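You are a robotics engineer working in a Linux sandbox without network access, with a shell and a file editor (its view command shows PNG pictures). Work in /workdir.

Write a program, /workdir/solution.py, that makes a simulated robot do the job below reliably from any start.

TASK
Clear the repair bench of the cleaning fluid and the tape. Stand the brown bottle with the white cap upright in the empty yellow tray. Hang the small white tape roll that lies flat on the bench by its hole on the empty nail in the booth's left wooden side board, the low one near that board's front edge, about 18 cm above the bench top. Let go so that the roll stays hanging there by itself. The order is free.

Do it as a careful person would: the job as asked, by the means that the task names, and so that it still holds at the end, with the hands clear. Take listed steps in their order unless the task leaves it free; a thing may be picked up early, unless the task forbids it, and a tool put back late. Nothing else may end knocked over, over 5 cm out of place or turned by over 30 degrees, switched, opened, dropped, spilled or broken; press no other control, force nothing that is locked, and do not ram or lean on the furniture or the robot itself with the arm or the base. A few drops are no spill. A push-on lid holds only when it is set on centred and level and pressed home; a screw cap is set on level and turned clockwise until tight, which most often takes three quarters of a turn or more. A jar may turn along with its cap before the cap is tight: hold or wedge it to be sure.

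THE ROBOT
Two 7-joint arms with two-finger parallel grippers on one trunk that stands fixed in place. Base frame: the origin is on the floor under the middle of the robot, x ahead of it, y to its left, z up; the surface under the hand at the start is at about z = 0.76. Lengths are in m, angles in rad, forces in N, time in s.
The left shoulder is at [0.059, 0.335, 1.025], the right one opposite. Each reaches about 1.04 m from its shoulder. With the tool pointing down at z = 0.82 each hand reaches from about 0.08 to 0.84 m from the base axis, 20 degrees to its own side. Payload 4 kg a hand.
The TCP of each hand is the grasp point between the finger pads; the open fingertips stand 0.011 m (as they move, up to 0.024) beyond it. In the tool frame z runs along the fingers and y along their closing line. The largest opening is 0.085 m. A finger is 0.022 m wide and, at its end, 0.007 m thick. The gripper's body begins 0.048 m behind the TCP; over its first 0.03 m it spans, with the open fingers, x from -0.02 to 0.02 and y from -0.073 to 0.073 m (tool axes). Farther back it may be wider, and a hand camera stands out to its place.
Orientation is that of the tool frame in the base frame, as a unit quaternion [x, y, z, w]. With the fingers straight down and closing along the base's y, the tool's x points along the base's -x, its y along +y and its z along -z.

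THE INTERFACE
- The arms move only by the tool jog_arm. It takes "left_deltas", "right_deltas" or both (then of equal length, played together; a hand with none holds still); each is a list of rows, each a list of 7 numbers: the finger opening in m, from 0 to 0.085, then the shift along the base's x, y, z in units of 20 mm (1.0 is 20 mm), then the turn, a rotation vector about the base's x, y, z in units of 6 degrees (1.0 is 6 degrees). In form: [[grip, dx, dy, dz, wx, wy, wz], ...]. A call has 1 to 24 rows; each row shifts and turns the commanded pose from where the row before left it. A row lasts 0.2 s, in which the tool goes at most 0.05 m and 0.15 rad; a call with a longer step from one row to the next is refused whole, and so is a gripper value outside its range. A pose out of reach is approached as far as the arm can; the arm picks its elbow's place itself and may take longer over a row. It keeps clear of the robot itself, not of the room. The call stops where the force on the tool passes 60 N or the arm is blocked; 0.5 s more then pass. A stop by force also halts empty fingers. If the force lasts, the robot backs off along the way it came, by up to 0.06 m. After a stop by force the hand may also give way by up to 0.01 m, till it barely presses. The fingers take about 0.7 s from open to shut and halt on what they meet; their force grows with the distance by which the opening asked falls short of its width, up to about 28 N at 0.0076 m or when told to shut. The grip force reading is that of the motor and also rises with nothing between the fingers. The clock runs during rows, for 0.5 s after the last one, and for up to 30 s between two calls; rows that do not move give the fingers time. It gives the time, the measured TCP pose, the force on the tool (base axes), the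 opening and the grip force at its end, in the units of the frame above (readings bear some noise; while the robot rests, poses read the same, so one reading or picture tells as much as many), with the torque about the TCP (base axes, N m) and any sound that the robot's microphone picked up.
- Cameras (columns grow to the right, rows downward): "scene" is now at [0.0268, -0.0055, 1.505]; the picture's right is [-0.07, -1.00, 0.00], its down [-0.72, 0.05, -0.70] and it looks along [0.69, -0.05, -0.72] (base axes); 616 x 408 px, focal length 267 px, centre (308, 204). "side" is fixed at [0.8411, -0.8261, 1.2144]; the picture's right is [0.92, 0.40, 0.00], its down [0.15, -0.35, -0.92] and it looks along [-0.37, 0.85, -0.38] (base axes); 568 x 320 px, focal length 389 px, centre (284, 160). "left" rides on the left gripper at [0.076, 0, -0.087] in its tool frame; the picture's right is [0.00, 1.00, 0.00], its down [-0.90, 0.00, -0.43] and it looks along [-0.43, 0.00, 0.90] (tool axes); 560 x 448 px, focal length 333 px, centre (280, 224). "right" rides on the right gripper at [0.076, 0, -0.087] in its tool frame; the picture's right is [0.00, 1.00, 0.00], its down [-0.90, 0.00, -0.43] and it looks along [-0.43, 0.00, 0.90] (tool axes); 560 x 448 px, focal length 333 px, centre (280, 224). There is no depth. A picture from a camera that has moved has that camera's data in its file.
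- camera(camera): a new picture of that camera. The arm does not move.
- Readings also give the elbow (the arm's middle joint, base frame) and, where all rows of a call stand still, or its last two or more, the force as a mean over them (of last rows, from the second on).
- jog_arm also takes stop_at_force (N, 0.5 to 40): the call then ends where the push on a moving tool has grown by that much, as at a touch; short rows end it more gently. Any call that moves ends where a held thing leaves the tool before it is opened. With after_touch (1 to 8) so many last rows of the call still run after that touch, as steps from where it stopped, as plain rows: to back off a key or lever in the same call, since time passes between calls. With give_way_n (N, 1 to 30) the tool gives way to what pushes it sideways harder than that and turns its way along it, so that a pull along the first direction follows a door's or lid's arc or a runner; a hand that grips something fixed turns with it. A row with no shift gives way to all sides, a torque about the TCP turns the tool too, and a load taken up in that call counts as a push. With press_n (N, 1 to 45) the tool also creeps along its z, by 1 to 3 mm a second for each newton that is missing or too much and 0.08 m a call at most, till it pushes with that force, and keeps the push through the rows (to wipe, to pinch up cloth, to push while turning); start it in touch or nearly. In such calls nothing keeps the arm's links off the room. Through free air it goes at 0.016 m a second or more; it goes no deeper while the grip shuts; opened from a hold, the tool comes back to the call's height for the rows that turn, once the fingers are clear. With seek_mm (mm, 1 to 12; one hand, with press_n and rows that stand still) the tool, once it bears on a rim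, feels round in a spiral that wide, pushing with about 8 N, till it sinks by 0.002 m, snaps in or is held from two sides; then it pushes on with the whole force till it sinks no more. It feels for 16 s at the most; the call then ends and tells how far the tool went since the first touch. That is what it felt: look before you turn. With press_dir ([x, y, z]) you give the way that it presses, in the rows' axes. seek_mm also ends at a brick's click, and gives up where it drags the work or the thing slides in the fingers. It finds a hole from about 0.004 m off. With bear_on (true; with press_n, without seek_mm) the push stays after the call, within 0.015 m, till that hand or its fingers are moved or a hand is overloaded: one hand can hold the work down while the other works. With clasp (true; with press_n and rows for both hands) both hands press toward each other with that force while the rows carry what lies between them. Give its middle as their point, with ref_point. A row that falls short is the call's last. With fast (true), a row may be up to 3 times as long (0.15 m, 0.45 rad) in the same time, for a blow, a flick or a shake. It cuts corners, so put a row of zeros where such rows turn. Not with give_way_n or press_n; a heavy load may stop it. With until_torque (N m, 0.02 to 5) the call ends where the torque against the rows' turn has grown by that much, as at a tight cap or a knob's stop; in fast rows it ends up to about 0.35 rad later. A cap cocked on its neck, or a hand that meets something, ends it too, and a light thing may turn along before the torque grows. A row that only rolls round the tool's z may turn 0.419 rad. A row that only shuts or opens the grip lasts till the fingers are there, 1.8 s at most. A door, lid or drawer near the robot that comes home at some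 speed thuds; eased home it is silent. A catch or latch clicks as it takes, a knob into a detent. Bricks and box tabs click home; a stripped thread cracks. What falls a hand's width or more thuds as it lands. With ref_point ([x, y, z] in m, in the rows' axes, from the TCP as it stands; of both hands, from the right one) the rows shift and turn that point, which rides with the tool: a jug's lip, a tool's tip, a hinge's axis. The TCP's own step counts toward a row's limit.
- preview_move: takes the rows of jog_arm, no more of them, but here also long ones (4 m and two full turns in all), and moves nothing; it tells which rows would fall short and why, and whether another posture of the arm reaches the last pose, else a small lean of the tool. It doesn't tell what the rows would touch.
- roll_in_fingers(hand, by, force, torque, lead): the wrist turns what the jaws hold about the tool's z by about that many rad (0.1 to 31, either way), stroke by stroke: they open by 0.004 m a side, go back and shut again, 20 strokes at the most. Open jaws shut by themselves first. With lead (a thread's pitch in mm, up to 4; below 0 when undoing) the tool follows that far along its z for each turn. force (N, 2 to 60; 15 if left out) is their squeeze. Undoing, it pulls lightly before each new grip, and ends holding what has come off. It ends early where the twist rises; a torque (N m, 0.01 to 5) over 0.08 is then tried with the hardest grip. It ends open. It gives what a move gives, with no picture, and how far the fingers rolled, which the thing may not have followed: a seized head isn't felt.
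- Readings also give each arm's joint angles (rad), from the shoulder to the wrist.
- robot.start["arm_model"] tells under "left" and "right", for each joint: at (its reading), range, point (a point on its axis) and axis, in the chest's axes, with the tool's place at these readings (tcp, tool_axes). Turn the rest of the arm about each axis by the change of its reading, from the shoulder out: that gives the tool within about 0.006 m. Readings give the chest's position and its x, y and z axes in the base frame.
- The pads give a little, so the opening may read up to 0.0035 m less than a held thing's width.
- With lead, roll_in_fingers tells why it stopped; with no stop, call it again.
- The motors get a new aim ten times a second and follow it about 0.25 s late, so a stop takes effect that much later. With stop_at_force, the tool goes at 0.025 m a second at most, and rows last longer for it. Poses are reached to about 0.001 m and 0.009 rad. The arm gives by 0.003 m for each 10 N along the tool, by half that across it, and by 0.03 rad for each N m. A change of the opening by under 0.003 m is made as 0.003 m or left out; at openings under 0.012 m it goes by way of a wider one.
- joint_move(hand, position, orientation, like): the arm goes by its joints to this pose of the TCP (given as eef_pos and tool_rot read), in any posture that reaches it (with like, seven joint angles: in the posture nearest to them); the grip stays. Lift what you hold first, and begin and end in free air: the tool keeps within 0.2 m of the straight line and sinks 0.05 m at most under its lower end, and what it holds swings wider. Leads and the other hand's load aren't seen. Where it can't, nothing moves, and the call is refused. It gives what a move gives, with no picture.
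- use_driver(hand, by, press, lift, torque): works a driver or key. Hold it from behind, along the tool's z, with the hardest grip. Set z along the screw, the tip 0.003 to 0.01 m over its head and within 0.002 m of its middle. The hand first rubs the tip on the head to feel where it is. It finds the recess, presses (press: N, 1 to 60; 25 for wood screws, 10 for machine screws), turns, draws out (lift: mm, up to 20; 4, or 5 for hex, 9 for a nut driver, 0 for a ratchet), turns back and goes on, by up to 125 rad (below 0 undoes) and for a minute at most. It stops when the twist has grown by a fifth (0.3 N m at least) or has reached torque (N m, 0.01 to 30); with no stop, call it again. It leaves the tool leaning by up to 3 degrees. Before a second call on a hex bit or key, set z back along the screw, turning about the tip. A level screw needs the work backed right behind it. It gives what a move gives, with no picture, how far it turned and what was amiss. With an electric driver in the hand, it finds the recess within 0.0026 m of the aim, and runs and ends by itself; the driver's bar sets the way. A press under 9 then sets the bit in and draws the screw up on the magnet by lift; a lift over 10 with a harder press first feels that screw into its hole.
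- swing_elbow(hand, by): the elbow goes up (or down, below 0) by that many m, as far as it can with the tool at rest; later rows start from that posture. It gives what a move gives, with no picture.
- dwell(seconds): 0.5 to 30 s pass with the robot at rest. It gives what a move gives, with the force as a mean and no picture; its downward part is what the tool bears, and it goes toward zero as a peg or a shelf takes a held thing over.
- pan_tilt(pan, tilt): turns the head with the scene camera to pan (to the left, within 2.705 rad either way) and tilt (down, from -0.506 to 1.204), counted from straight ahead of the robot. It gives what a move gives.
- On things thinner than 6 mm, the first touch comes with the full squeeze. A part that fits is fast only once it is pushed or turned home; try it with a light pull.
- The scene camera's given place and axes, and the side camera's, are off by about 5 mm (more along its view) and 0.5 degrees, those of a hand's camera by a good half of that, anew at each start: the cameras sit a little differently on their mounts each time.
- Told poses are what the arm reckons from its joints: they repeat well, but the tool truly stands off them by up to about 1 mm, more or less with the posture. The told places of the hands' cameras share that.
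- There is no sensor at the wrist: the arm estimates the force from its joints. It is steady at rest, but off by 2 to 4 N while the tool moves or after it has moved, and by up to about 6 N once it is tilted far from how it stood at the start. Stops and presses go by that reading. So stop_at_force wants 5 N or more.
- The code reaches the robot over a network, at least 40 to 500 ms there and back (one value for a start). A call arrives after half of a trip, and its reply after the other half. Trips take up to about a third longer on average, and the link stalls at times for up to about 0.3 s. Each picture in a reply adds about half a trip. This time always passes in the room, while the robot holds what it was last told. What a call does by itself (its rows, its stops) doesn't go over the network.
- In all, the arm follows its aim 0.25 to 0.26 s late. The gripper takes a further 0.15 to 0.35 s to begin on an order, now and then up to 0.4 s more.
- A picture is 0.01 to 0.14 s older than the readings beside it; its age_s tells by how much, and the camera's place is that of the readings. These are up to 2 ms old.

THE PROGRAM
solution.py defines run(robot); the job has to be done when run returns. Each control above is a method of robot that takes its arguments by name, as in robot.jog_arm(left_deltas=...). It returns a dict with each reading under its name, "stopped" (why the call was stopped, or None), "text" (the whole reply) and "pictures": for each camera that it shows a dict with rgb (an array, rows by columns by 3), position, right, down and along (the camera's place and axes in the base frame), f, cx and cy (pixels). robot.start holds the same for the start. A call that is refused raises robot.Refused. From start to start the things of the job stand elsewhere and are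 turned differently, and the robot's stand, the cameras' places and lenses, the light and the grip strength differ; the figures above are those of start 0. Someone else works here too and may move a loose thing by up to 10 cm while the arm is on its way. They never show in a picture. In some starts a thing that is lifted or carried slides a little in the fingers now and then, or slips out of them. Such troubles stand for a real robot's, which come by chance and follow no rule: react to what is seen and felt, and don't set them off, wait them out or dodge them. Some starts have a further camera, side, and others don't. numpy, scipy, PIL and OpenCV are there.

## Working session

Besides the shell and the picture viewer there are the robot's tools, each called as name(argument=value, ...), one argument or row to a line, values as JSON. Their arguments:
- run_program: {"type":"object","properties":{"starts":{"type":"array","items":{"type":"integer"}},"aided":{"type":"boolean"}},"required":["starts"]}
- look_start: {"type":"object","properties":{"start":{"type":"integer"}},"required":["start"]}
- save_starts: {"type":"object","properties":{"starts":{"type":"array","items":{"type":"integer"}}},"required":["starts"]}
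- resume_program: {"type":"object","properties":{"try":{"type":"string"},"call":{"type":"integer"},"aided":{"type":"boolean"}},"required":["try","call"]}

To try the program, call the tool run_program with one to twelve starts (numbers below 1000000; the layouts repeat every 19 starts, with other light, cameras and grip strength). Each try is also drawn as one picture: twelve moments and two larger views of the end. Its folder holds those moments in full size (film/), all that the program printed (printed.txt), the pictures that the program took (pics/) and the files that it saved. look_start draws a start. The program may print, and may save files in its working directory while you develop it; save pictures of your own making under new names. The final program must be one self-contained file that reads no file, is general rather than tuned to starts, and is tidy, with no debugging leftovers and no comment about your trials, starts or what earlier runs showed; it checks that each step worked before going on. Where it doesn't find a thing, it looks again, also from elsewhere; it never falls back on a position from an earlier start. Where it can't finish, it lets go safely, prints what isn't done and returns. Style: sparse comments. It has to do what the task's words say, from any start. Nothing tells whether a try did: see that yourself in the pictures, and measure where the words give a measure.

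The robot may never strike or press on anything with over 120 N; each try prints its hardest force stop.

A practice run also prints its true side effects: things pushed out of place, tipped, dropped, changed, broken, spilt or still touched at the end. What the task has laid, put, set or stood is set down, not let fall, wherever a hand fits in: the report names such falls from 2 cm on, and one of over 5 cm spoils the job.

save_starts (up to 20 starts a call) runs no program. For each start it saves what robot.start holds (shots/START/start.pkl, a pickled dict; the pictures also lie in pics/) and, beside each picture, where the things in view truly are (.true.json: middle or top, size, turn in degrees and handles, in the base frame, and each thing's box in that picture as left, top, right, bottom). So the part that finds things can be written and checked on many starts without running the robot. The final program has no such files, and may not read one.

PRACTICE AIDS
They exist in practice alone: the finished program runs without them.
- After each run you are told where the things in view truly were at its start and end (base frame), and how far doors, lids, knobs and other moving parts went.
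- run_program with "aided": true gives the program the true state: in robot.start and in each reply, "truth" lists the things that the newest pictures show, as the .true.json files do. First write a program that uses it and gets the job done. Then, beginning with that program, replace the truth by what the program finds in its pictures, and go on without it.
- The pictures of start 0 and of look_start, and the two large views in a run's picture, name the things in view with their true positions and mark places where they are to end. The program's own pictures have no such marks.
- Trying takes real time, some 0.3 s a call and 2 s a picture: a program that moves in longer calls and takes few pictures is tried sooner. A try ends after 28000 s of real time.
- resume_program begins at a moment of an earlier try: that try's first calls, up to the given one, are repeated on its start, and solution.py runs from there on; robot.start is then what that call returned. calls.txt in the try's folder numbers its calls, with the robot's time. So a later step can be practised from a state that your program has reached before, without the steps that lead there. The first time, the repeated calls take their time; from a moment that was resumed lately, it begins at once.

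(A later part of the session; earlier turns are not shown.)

run_program(
  starts=[100,101,102,103,104,105,106,107,108,109],
)

```text
start 100: the program ran to its end; ended at 160 s after 114 calls; force stops 0; side effects: none; picture: runs/009_start100/film.png
truly, at the start (base frame, m): solvent bottle middle [0.741, -0.01, 0.818], turned 161.0 degrees; yellow parts tray top [0.767, -0.268, 0.763], turned -177.0 degrees; paper tape roll middle [0.525, -0.05, 0.767], turned -90.0 degrees; paper tape roll nail top [0.741, 0.185, 0.936], turned 0.0 degrees; charging lead middle [0.683, 0.168, 1.067]; charging lead middle [0.684, 0.186, 1.068]; broken headset band middle [0.73, 0.142, 1.064], turned -90.0 degrees; charging lead plug middle [0.681, 0.168, 0.919], turned 0.0 degrees; charging lead plug middle [0.683, 0.186, 0.922], turned 3.0 degrees; string middle [0.699, 0.198, 0.927]; earbud cord middle [0.77, 0.118, 1.117]; earbud middle [0.771, 0.117, 1.019], turned 117.0 degrees; charging lead middle [0.805, 0.128, 1.001]; data cable middle [0.65, -0.157, 0.762]; charging lead middle [0.818, 0.148, 1.004]; charging lead middle [0.829, 0.118, 1.031]
truly, at the end (base frame, m): solvent bottle middle [0.77, -0.269, 0.822], turned 158.0 degrees; yellow parts tray top [0.767, -0.268, 0.763], turned -177.0 degrees; paper tape roll middle [0.741, 0.185, 0.923], turned -180.0 degrees; paper tape roll nail top [0.741, 0.185, 0.936], turned 0.0 degrees; data cable middle [0.65, -0.157, 0.762]; solvent bottle cap middle [0.77, -0.269, 0.873], turned 158.0 degrees; charging lead middle [0.683, 0.168, 1.067]; broken headset band middle [0.73, 0.142, 1.064], turned -90.0 degrees; charging lead middle [0.684, 0.186, 1.068]; earbud middle [0.771, 0.117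, 1.019], turned 117.0 degrees; earbud cord middle [0.77, 0.118, 1.117]; charging lead plug middle [0.681, 0.168, 0.919], turned 0.0 degrees; charging lead plug middle [0.683, 0.186, 0.922], turned 3.0 degrees; charging lead middle [0.805, 0.128, 1.001]; string middle [0.699, 0.198, 0.927]; tweezer leg middle [0.792, -0.151, 0.764], turned to -0.0 degrees (shut 0.0, open 3.0)
truly, parts that move: tweezer leg turns from 0 (shut) to 3 (open) degrees: -0 at the start, -0 to -0 on the way, -0 at the end; display flex connector turns from 0 (shut) to 115 (open) degrees: -0 at the start, -0 to -0 on the way, -0 at the end; battery flex connector turns from 0 (shut) to 115 (open) degrees: -0 at the start, -0 to -0 on the way, -0 at the end; soldering station dial turns from 0 (shut) to 140 (open) degrees: 0 at the start, 0 to 0 on the way, 0 at the end
The bottle stands in the tray.
The tape roll hangs on the nail.

start 101: the program ran to its end; ended at 141 s after 98 calls; force stops 0; side effects: none; picture: runs/009_start101/film.png
truly, at the start (base frame, m): solvent bottle middle [0.867, 0.122, 0.818], turned -90.0 degrees; yellow parts tray top [0.482, -0.265, 0.763], turned 165.0 degrees; paper tape roll middle [0.475, 0.0, 0.767], turned -90.0 degrees; paper tape roll nail top [0.691, 0.235, 0.936], turned 0.0 degrees; charging lead middle [0.633, 0.218, 1.067]; charging lead middle [0.634, 0.236, 1.068]; broken headset band middle [0.68, 0.192, 1.064], turned -90.0 degrees; charging lead plug middle [0.631, 0.218, 0.919], turned 0.0 degrees; charging lead plug middle [0.633, 0.236, 0.922], turned 3.0 degrees; string middle [0.649, 0.248, 0.927]; earbud cord middle [0.72, 0.168, 1.117]; earbud middle [0.721, 0.167, 1.019], turned 117.0 degrees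; parts tray middle [0.482, -0.265, 0.77], turned 165.0 degrees; charging lead middle [0.755, 0.178, 1.001]; data cable middle [0.6, -0.107, 0.762]; charging lead middle [0.768, 0.198, 1.004]
truly, at the end (base frame, m): solvent bottle middle [0.481, -0.268, 0.822], turned -86.0 degrees; yellow parts tray top [0.482, -0.265, 0.763], turned 165.0 degrees; paper tape roll middle [0.692, 0.235, 0.923], turned 0.0 degrees; paper tape roll nail top [0.691, 0.235, 0.936], turned 0.0 degrees; solvent bottle cap middle [0.481, -0.268, 0.873], turned -86.0 degrees; data cable middle [0.6, -0.107, 0.762]; parts tray middle [0.482, -0.265, 0.77], turned 165.0 degrees; broken headset band middle [0.68, 0.192, 1.064], turned -90.0 degrees; earbud middle [0.721, 0.167, 1.019], turned 117.0 degrees; charging lead middle [0.633, 0.218, 1.067]; earbud cord middle [0.72, 0.168, 1.117]; tweezer leg middle [0.742, -0.101, 0.764], turned to -0.0 degrees (shut 0.0, open 3.0); charging lead middle [0.634, 0.236, 1.068]; tweezers middle [0.747, -0.088, 0.761], turned 68.0 degrees; speaker module middle [0.751, -0.152, 0.763], turned -155.0 degrees; data cable USB plug middle [0.604, -0.381, 0.764], turned -90.0 degrees
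truly, parts that move: soldering station dial turns from 0 (shut) to 140 (open) degrees: 0 at the start, 0 to 0 on the way, 0 at the end; tweezer leg turns from 0 (shut) to 3 (open) degrees: -0 at the start, -0 to -0 on the way, -0 at the end; display flex connector turns from 0 (shut) to 115 (open) degrees: -0 at the start, -0 to -0 on the way, -0 at the end
The bottle stands in the tray.
The tape roll hangs on the nail.

start 102: the program ran to its end; ended at 169 s after 97 calls; force stops 0; side effects: none; picture: runs/009_start102/film.png
truly, at the start (base frame, m): solvent bottle middle [0.711, -0.024, 0.818], turned 36.0 degrees; yellow parts tray top [0.524, -0.303, 0.763], turned -54.0 degrees; paper tape roll middle [0.475, -0.05, 0.767], turned -90.0 degrees; paper tape roll nail top [0.691, 0.185, 0.936], turned 0.0 degrees; charging lead middle [0.634, 0.186, 1.068]; charging lead middle [0.633, 0.168, 1.067]; charging lead plug middle [0.633, 0.186, 0.922], turned 3.0 degrees; charging lead plug middle [0.631, 0.168, 0.919], turned 0.0 degrees; string middle [0.649, 0.198, 0.927]; broken headset band middle [0.68, 0.142, 1.064], turned -90.0 degrees; earbud middle [0.721, 0.117, 1.019], turned 117.0 degrees; earbud cord middle [0.72, 0.118, 1.117]; charging lead middle [0.755, 0.128, 1.001]; charging lead middle [0.768, 0.148, 1.004]; charging lead middle [0.773, 0.187, 0.993]; charging lead middle [0.777, 0.175, 1.001]
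truly, at the end (base frame, m): solvent bottle middle [0.524, -0.304, 0.822], turned 36.0 degrees; yellow parts tray top [0.524, -0.303, 0.763], turned -54.0 degrees; paper tape roll middle [0.692, 0.185, 0.923], turned 2.0 degrees; paper tape roll nail top [0.691, 0.185, 0.936], turned 0.0 degrees; solvent bottle cap middle [0.524, -0.304, 0.873], turned 36.0 degrees; data cable middle [0.6, -0.157, 0.762]; broken headset band middle [0.68, 0.142, 1.064], turned -90.0 degrees; charging lead middle [0.633, 0.168, 1.067]; parts tray middle [0.524, -0.303, 0.77], turned -54.0 degrees; earbud middle [0.721, 0.117, 1.019], turned 117.0 degrees; earbud cord middle [0.72, 0.118, 1.117]; charging lead middle [0.634, 0.186, 1.068]; charging lead plug middle [0.631, 0.168, 0.919], turned 0.0 degrees; charging lead middle [0.755, 0.128, 1.001]; charging lead plug middle [0.633, 0.186, 0.922], turned 3.0 degrees; charging lead middle [0.779, 0.118, 1.031]
truly, parts that move: tweezer leg turns from 0 (shut) to 3 (open) degrees: -0 at the start, -0 to -0 on the way, -0 at the end; display flex connector turns from 0 (shut) to 115 (open) degrees: -0 at the start, -0 to -0 on the way, -0 at the end; battery flex connector turns from 0 (shut) to 115 (open) degrees: -0 at the start, -0 to -0 on the way, -0 at the end; soldering station dial turns from 0 (shut) to 140 (open) degrees: 0 at the start, 0 to 0 on the way, 0 at the end
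The bottle stands in the tray.
The tape roll hangs on the nail.

start 103: the program ran to its end; ended at 148 s after 98 calls; force stops 0; side effects: none; picture: runs/009_start103/film.png
truly, at the start (base frame, m): solvent bottle middle [0.817, 0.122, 0.818], turned -90.0 degrees; yellow parts tray top [0.462, -0.111, 0.763], turned -150.0 degrees; paper tape roll middle [0.425, 0.0, 0.767], turned -90.0 degrees; paper tape roll nail top [0.641, 0.235, 0.936], turned 0.0 degrees; charging lead middle [0.583, 0.218, 1.067]; charging lead middle [0.584, 0.236, 1.068]; broken headset band middle [0.63, 0.192, 1.064], turned -90.0 degrees; charging lead plug middle [0.581, 0.218, 0.919], turned 0.0 degrees; charging lead plug middle [0.583, 0.236, 0.922], turned 3.0 degrees; string middle [0.599, 0.248, 0.927]; earbud cord middle [0.67, 0.168, 1.117]; earbud middle [0.671, 0.167, 1.019], turned 117.0 degrees; parts tray middle [0.462, -0.111, 0.77], turned -150.0 degrees; data cable middle [0.55, -0.107, 0.762]; sim tray middle [0.613, -0.304, 0.761], turned -169.0 degrees; charging lead middle [0.705, 0.178, 1.001]
truly, at the end (base frame, m): solvent bottle middle [0.461, -0.111, 0.822], turned -84.0 degrees; yellow parts tray top [0.462, -0.111, 0.763], turned -150.0 degrees; paper tape roll middle [0.642, 0.235, 0.923], turned 3.0 degrees; paper tape roll nail top [0.641, 0.235, 0.936], turned 0.0 degrees; solvent bottle cap middle [0.461, -0.111, 0.873], turned -84.0 degrees; parts tray middle [0.462, -0.111, 0.77], turned -150.0 degrees; data cable middle [0.55, -0.107, 0.762]; charging lead middle [0.584, 0.236, 1.068]; charging lead middle [0.583, 0.218, 1.067]; earbud middle [0.671, 0.167, 1.019], turned 117.0 degrees; tweezer leg middle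 [0.692, -0.101, 0.764], turned to -0.0 degrees (shut 0.0, open 3.0); earbud cord middle [0.67, 0.168, 1.117]; broken headset band middle [0.63, 0.192, 1.064], turned -90.0 degrees; tweezers middle [0.697, -0.088, 0.761], turned 68.0 degrees; speaker module middle [0.701, -0.152, 0.763], turned -155.0 degrees; sim tray middle [0.613, -0.304, 0.761], turned -169.0 degrees
truly, parts that move: soldering station dial turns from 0 (shut) to 140 (open) degrees: 0 at the start, 0 to 0 on the way, 0 at the end; tweezer leg turns from 0 (shut) to 3 (open) degrees: -0 at the start, -0 to -0 on the way, -0 at the end; display flex connector turns from 0 (shut) to 115 (open) degrees: -0 at the start, -0 to -0 on the way, -0 at the end
The bottle stands in the tray.
The tape roll hangs on the nail.

start 104: the program ran to its end; ended at 186 s after 97 calls; force stops 0; side effects: none; picture: runs/009_start104/film.png
truly, at the start (base frame, m): solvent bottle middle [0.767, 0.122, 0.818], turned -90.0 degrees; yellow parts tray top [0.575, -0.116, 0.763], turned -89.0 degrees; paper tape roll middle [0.375, 0.0, 0.767], turned -90.0 degrees; paper tape roll nail top [0.591, 0.235, 0.936], turned 0.0 degrees; charging lead middle [0.533, 0.218, 1.067]; charging lead middle [0.534, 0.236, 1.068]; broken headset band middle [0.58, 0.192, 1.064], turned -90.0 degrees; earbud cord middle [0.62, 0.168, 1.117]; earbud middle [0.621, 0.167, 1.019], turned 117.0 degrees; charging lead plug middle [0.531, 0.218, 0.919], turned 0.0 degrees; charging lead plug middle [0.533, 0.236, 0.922], turned 3.0 degrees; string middle [0.549, 0.248, 0.927]; charging lead middle [0.655, 0.178, 1.001]; charging lead middle [0.679, 0.168, 1.031]; charging lead middle [0.668, 0.198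, 1.004]; charging lead middle [0.677, 0.21, 1.003]
truly, at the end (base frame, m): solvent bottle middle [0.574, -0.117, 0.822], turned -90.0 degrees; yellow parts tray top [0.575, -0.116, 0.763], turned -89.0 degrees; paper tape roll middle [0.591, 0.235, 0.923], turned 0.0 degrees; paper tape roll nail top [0.591, 0.235, 0.936], turned 0.0 degrees; solvent bottle cap middle [0.574, -0.117, 0.873], turned -90.0 degrees; data cable middle [0.5, -0.107, 0.762]; charging lead middle [0.534, 0.236, 1.068]; parts tray middle [0.575, -0.116, 0.77], turned -89.0 degrees; charging lead middle [0.533, 0.218, 1.067]; tweezer leg middle [0.642, -0.101, 0.764], turned to -0.0 degrees (shut 0.0, open 3.0); speaker module middle [0.651, -0.152, 0.763], turned -155.0 degrees; earbud middle [0.621, 0.167, 1.019], turned 117.0 degrees; tweezers middle [0.647, -0.088, 0.761], turned 68.0 degrees; earbud cord middle [0.62, 0.168, 1.117]; pry spatula middle [0.666, -0.149, 0.76], turned -161.0 degrees; broken headset band middle [0.58, 0.192, 1.064], turned -90.0 degrees
truly, parts that move: tweezer leg turns from 0 (shut) to 3 (open) degrees: -0 at the start, -0 to -0 on the way, -0 at the end; soldering station dial turns from 0 (shut) to 140 (open) degrees: 0 at the start, 0 to 0 on the way, 0 at the end
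The bottle stands in the tray.
The tape roll hangs on the nail.

start 105: the program ran to its end; ended at 158 s after 111 calls; force stops 0; side effects: none; picture: runs/009_start105/film.png
truly, at the start (base frame, m): solvent bottle middle [0.867, 0.172, 0.818], turned -90.0 degrees; yellow parts tray top [0.529, -0.207, 0.763], turned -64.0 degrees; paper tape roll middle [0.475, 0.05, 0.767], turned -90.0 degrees; paper tape roll nail top [0.691, 0.285, 0.936], turned 0.0 degrees; charging lead middle [0.633, 0.268, 1.067]; charging lead middle [0.634, 0.286, 1.068]; broken headset band middle [0.68, 0.242, 1.064], turned -90.0 degrees; charging lead plug middle [0.631, 0.268, 0.919], turned 0.0 degrees; charging lead plug middle [0.633, 0.286, 0.922], turned 3.0 degrees; string middle [0.649, 0.298, 0.927]; earbud cord middle [0.72, 0.218, 1.117]; parts tray middle [0.529, -0.207, 0.77], turned -64.0 degrees; data cable middle [0.6, -0.057, 0.762]; charging lead middle [0.755, 0.228, 1.001]; charging lead middle [0.768, 0.248, 1.004]; charging lead middle [0.779, 0.218, 1.031]
truly, at the end (base frame, m): solvent bottle middle [0.529, -0.21, 0.822], turned -89.0 degrees; yellow parts tray top [0.529, -0.207, 0.763], turned -64.0 degrees; paper tape roll middle [0.691, 0.285, 0.923], turned 0.0 degrees; paper tape roll nail top [0.691, 0.285, 0.936], turned 0.0 degrees; solvent bottle cap middle [0.529, -0.21, 0.873], turned -89.0 degrees; parts tray middle [0.529, -0.207, 0.77], turned -64.0 degrees; data cable middle [0.6, -0.057, 0.762]; charging lead middle [0.634, 0.286, 1.068]; data cable USB plug middle [0.604, -0.331, 0.764], turned -90.0 degrees; charging lead middle [0.633, 0.268, 1.067]; stencil pouch middle [0.719, -0.24, 0.761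], turned -179.0 degrees; speaker module middle [0.751, -0.102, 0.763], turned -155.0 degrees; tweezer leg middle [0.742, -0.051, 0.764], turned to -0.0 degrees (shut 0.0, open 3.0); soldering station middle [0.711, -0.312, 0.783], turned -90.0 degrees; tweezers middle [0.747, -0.038, 0.761], turned 68.0 degrees; pry spatula middle [0.766, -0.099, 0.76], turned -161.0 degrees
truly, parts that move: soldering station dial turns from 0 (shut) to 140 (open) degrees: 0 at the start, 0 to 0 on the way, 0 at the end; tweezer leg turns from 0 (shut) to 3 (open) degrees: -0 at the start, -0 to -0 on the way, -0 at the end; display flex connector turns from 0 (shut) to 115 (open) degrees: -0 at the start, -0 to -0 on the way, -0 at the end
The bottle stands in the tray.
The tape roll hangs on the nail.

start 106: the program ran to its end; ended at 153 s after 110 calls; force stops 0; side effects: none; picture: runs/009_start106/film.png
truly, at the start (base frame, m): solvent bottle middle [0.701, 0.027, 0.818], turned -140.0 degrees; yellow parts tray top [0.717, -0.268, 0.763], turned -177.0 degrees; paper tape roll middle [0.475, -0.05, 0.767], turned -90.0 degrees; paper tape roll nail top [0.691, 0.185, 0.936], turned 0.0 degrees; charging lead middle [0.633, 0.168, 1.067]; charging lead middle [0.634, 0.186, 1.068]; charging lead plug middle [0.633, 0.186, 0.922], turned 3.0 degrees; charging lead plug middle [0.631, 0.168, 0.919], turned 0.0 degrees; broken headset band middle [0.68, 0.142, 1.064], turned -90.0 degrees; string middle [0.649, 0.198, 0.927]; earbud middle [0.721, 0.117, 1.019], turned 117.0 degrees; earbud cord middle [0.72, 0.118, 1.117]; charging lead middle [0.755, 0.128, 1.001]; charging lead middle [0.768, 0.148, 1.004]; charging lead middle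 [0.773, 0.187, 0.993]; charging lead middle [0.777, 0.175, 1.001]
truly, at the end (base frame, m): solvent bottle middle [0.716, -0.269, 0.822], turned -144.0 degrees; yellow parts tray top [0.717, -0.268, 0.763], turned -177.0 degrees; paper tape roll middle [0.691, 0.184, 0.923], turned -180.0 degrees; paper tape roll nail top [0.691, 0.185, 0.936], turned 0.0 degrees; solvent bottle cap middle [0.716, -0.269, 0.873], turned -144.0 degrees; data cable middle [0.6, -0.157, 0.762]; broken headset band middle [0.68, 0.142, 1.064], turned -90.0 degrees; charging lead middle [0.633, 0.168, 1.067]; earbud middle [0.721, 0.117, 1.019], turned 117.0 degrees; earbud cord middle [0.72, 0.118, 1.117]; charging lead middle [0.634, 0.186, 1.068]; charging lead plug middle [0.631, 0.168, 0.919], turned 0.0 degrees; charging lead middle [0.755, 0.128, 1.001]; charging lead plug middle [0.633, 0.186, 0.922], turned 3.0 degrees; charging lead middle [0.779, 0.118, 1.031]; tweezer leg middle [0.742, -0.151, 0.764], turned to -0.0 degrees (shut 0.0, open 3.0)
truly, parts that move: tweezer leg turns from 0 (shut) to 3 (open) degrees: -0 at the start, -0 to -0 on the way, -0 at the end; display flex connector turns from 0 (shut) to 115 (open) degrees: -0 at the start, -0 to -0 on the way, -0 at the end; soldering station dial turns from 0 (shut) to 140 (open) degrees: 0 at the start, 0 to 0 on the way, 0 at the end
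The bottle stands in the tray.
The tape roll hangs on the nail.

start 107: the program ran to its end; ended at 155 s after 96 calls; force stops 0; side effects: none; picture: runs/009_start107/film.png
truly, at the start (base frame, m): solvent bottle middle [0.675, 0.035, 0.818], turned -125.0 degrees; yellow parts tray top [0.717, -0.218, 0.763], turned -177.0 degrees; paper tape roll middle [0.475, 0.0, 0.767], turned -90.0 degrees; paper tape roll nail top [0.691, 0.235, 0.936], turned 0.0 degrees; charging lead middle [0.633, 0.218, 1.067]; charging lead middle [0.634, 0.236, 1.068]; broken headset band middle [0.68, 0.192, 1.064], turned -90.0 degrees; data cable middle [0.6, -0.107, 0.762]; charging lead plug middle [0.631, 0.218, 0.919], turned 0.0 degrees; charging lead plug middle [0.633, 0.236, 0.922], turned 3.0 degrees; string middle [0.649, 0.248, 0.927]; solvent bottle cap middle [0.675, 0.035, 0.869], turned -125.0 degrees; sim tray middle [0.663, -0.304, 0.761], turned -169.0 degrees; parts tray middle [0.717, -0.218, 0.77], turned -177.0 degrees; soldering station dial middle [0.709, -0.308, 0.78], turned to 0.0 degrees (shut 0.0, open 140.0); data cable USB plug middle [0.604, -0.381, 0.764], turned -90.0 degrees
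truly, at the end (base frame, m): solvent bottle middle [0.717, -0.218, 0.822], turned -124.0 degrees; yellow parts tray top [0.717, -0.218, 0.763], turned -177.0 degrees; paper tape roll middle [0.691, 0.235, 0.923], turned -180.0 degrees; paper tape roll nail top [0.691, 0.235, 0.936], turned 0.0 degrees; solvent bottle cap middle [0.717, -0.218, 0.873], turned -124.0 degrees; data cable middle [0.6, -0.107, 0.762]; parts tray middle [0.717, -0.218, 0.77], turned -177.0 degrees; sim tray middle [0.663, -0.304, 0.761], turned -169.0 degrees; broken headset band middle [0.68, 0.192, 1.064], turned -90.0 degrees; charging lead middle [0.633, 0.218, 1.067]; tweezer leg middle [0.742, -0.101, 0.764], turned to -0.0 degrees (shut 0.0, open 3.0); charging lead middle [0.634, 0.236, 1.068]; tweezers middle [0.747, -0.088, 0.761], turned 68.0 degrees; speaker module middle [0.751, -0.152, 0.763], turned -155.0 degrees; data cable USB plug middle [0.604, -0.381, 0.764], turned -90.0 degrees; stencil pouch middle [0.719, -0.29, 0.761], turned -179.0 degrees
truly, parts that move: soldering station dial turns from 0 (shut) to 140 (open) degrees: 0 at the start, 0 to 0 on the way, 0 at the end; tweezer leg turns from 0 (shut) to 3 (open) degrees: -0 at the start, -0 to -0 on the way, -0 at the end; display flex connector turns from 0 (shut) to 115 (open) degrees: -0 at the start, -0 to -0 on the way, -0 at the end; battery flex connector turns from 0 (shut) to 115 (open) degrees: -0 at the start, -0 to -0 on the way, -0 at the end
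The bottle stands in the tray.
The tape roll hangs on the nail.

start 108: the program ran to its end; ended at 146 s after 97 calls; force stops 0; side effects: none; picture: runs/009_start108/film.png
truly, at the start (base frame, m): solvent bottle middle [0.668, 0.088, 0.818], turned -11.0 degrees; yellow parts tray top [0.521, -0.207, 0.763], turned -38.0 degrees; paper tape roll middle [0.475, 0.0, 0.767], turned -90.0 degrees; paper tape roll nail top [0.691, 0.235, 0.936], turned 0.0 degrees; charging lead middle [0.633, 0.218, 1.067]; charging lead middle [0.634, 0.236, 1.068]; broken headset band middle [0.68, 0.192, 1.064], turned -90.0 degrees; earbud cord middle [0.72, 0.168, 1.117]; charging lead plug middle [0.631, 0.218, 0.919], turned 0.0 degrees; charging lead plug middle [0.633, 0.236, 0.922], turned 3.0 degrees; string middle [0.649, 0.248, 0.927]; earbud middle [0.721, 0.167, 1.019], turned 117.0 degrees; parts tray middle [0.521, -0.207, 0.77], turned -38.0 degrees; charging lead middle [0.755, 0.178, 1.001]; data cable middle [0.6, -0.107, 0.762]; charging lead middle [0.768, 0.198, 1.004]
truly, at the end (base frame, m): solvent bottle middle [0.52, -0.209, 0.822], turned -11.0 degrees; yellow parts tray top [0.521, -0.207, 0.763], turned -38.0 degrees; paper tape roll middle [0.692, 0.235, 0.923], turned 0.0 degrees; paper tape roll nail top [0.691, 0.235, 0.936], turned 0.0 degrees; solvent bottle cap middle [0.52, -0.209, 0.873], turned -11.0 degrees; parts tray middle [0.521, -0.207, 0.77], turned -38.0 degrees; data cable middle [0.6, -0.107, 0.762]; broken headset band middle [0.68, 0.192, 1.064], turned -90.0 degrees; earbud middle [0.721, 0.167, 1.019], turned 117.0 degrees; charging lead middle [0.633, 0.218, 1.067]; earbud cord middle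 [0.72, 0.168, 1.117]; tweezer leg middle [0.742, -0.101, 0.764], turned to -0.0 degrees (shut 0.0, open 3.0); charging lead middle [0.634, 0.236, 1.068]; tweezers middle [0.747, -0.088, 0.761], turned 68.0 degrees; speaker module middle [0.751, -0.152, 0.763], turned -155.0 degrees; data cable USB plug middle [0.604, -0.381, 0.764], turned -90.0 degrees
truly, parts that move: tweezer leg turns from 0 (shut) to 3 (open) degrees: -0 at the start, -0 to -0 on the way, -0 at the end; soldering station dial turns from 0 (shut) to 140 (open) degrees: 0 at the start, 0 to 0 on the way, 0 at the end; display flex connector turns from 0 (shut) to 115 (open) degrees: -0 at the start, -0 to -0 on the way, -0 at the end
The bottle stands in the tray.
The tape roll hangs on the nail.

start 109: the program ran to its end; ended at 174 s after 99 calls; force stops 0; side effects: none; picture: runs/009_start109/film.png
truly, at the start (base frame, m): solvent bottle middle [0.867, 0.122, 0.818], turned -90.0 degrees; yellow parts tray top [0.491, -0.191, 0.763], turned 38.0 degrees; paper tape roll middle [0.475, 0.0, 0.767], turned -90.0 degrees; paper tape roll nail top [0.691, 0.235, 0.936], turned 0.0 degrees; charging lead middle [0.633, 0.218, 1.067]; charging lead middle [0.634, 0.236, 1.068]; broken headset band middle [0.68, 0.192, 1.064], turned -90.0 degrees; charging lead plug middle [0.633, 0.236, 0.922], turned 3.0 degrees; charging lead plug middle [0.631, 0.218, 0.919], turned 0.0 degrees; string middle [0.649, 0.248, 0.927]; earbud middle [0.721, 0.167, 1.019], turned 117.0 degrees; earbud cord middle [0.72, 0.168, 1.117]; charging lead middle [0.755, 0.178, 1.001]; charging lead middle [0.768, 0.198, 1.004]; charging lead middle [0.773, 0.237, 0.993]; charging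 lead middle [0.777, 0.225, 1.001]
truly, at the end (base frame, m): solvent bottle middle [0.49, -0.193, 0.822], turned -85.0 degrees; yellow parts tray top [0.491, -0.191, 0.763], turned 38.0 degrees; paper tape roll middle [0.692, 0.235, 0.923], turned 1.0 degrees; paper tape roll nail top [0.691, 0.235, 0.936], turned 0.0 degrees; solvent bottle cap middle [0.49, -0.193, 0.873], turned -85.0 degrees; parts tray middle [0.491, -0.191, 0.77], turned 38.0 degrees; data cable middle [0.6, -0.107, 0.762]; sim tray middle [0.663, -0.304, 0.761], turned -169.0 degrees; broken headset band middle [0.68, 0.192, 1.064], turned -90.0 degrees; earbud middle [0.721, 0.167, 1.019], turned 117.0 degrees; charging lead middle [0.633, 0.218, 1.067]; earbud cord middle [0.72, 0.168, 1.117]; tweezer leg middle [0.742, -0.101, 0.764], turned to -0.0 degrees (shut 0.0, open 3.0); charging lead middle [0.634, 0.236, 1.068]; tweezers middle [0.747, -0.088, 0.761], turned 68.0 degrees; speaker module middle [0.751, -0.152, 0.763], turned -155.0 degrees
truly, parts that move: soldering station dial turns from 0 (shut) to 140 (open) degrees: 0 at the start, 0 to 0 on the way, 0 at the end; tweezer leg turns from 0 (shut) to 3 (open) degrees: -0 at the start, -0 to -0 on the way, -0 at the end; display flex connector turns from 0 (shut) to 115 (open) degrees: -0 at the start, -0 to -0 on the way, -0 at the end
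The bottle stands in the tray.
The tape roll hangs on the nail.
```

View /workdir/runs/009_start100/film.png

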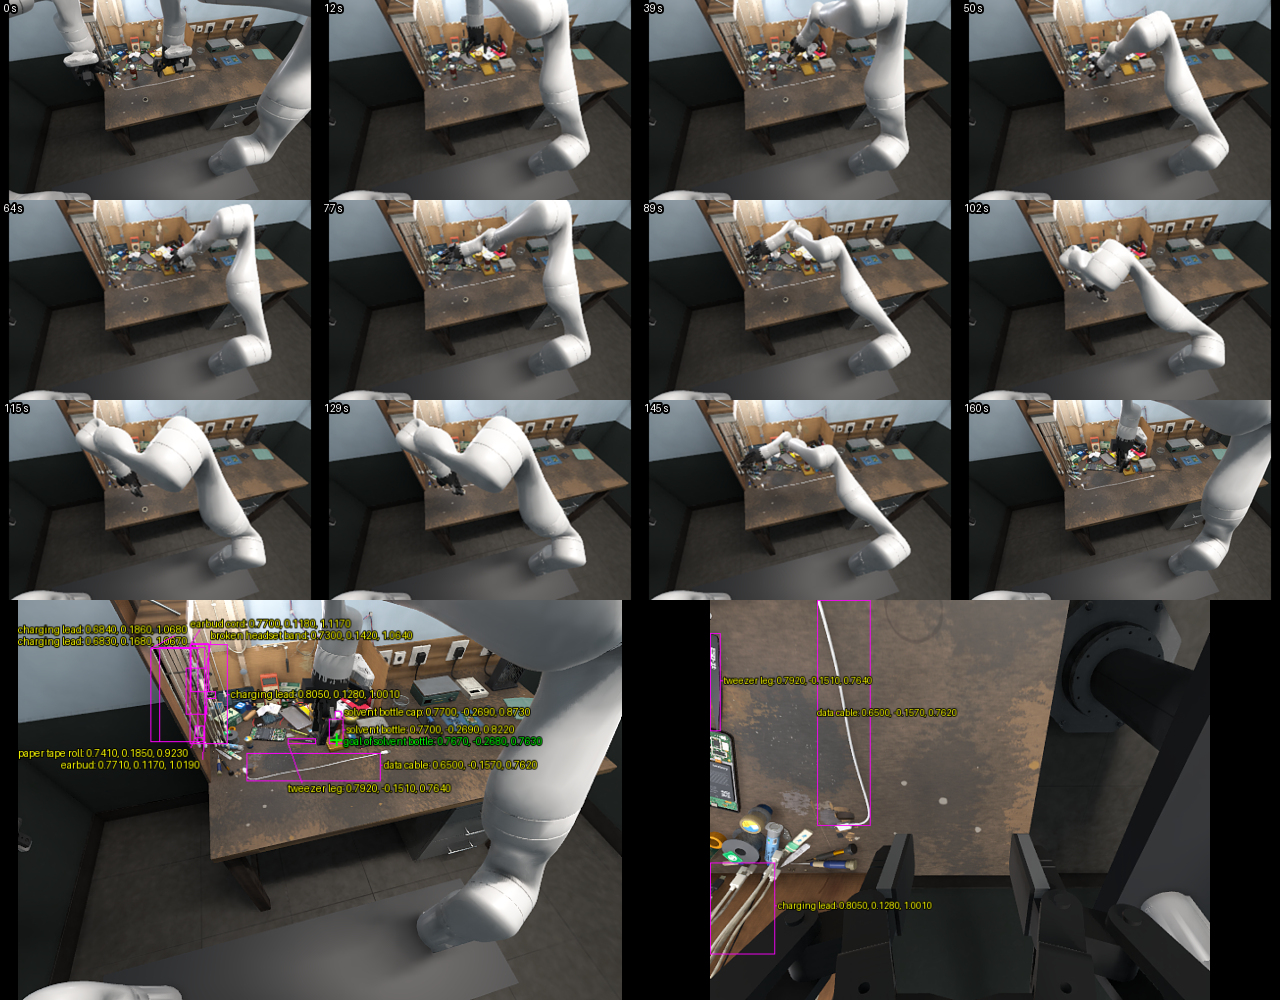

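```bash
cd /workdir && ls runs/009_start100 runs/009_start100/film; cat runs/009_start*/printed.txt | sort | uniq -c
```

```text
runs/009_start100:
calls.txt
film
film.png
pics
printed.txt
solution.py

runs/009_start100/film:
00_0s.png
01_12s.png
02_39s.png
03_50s.png
04_64s.png
05_77s.png
06_89s.png
07_102s.png
08_115s.png
09_129s.png
10_145s.png
11_160s.png
     10 The bottle stands in the tray.
     10 The tape roll hangs on the nail.
```

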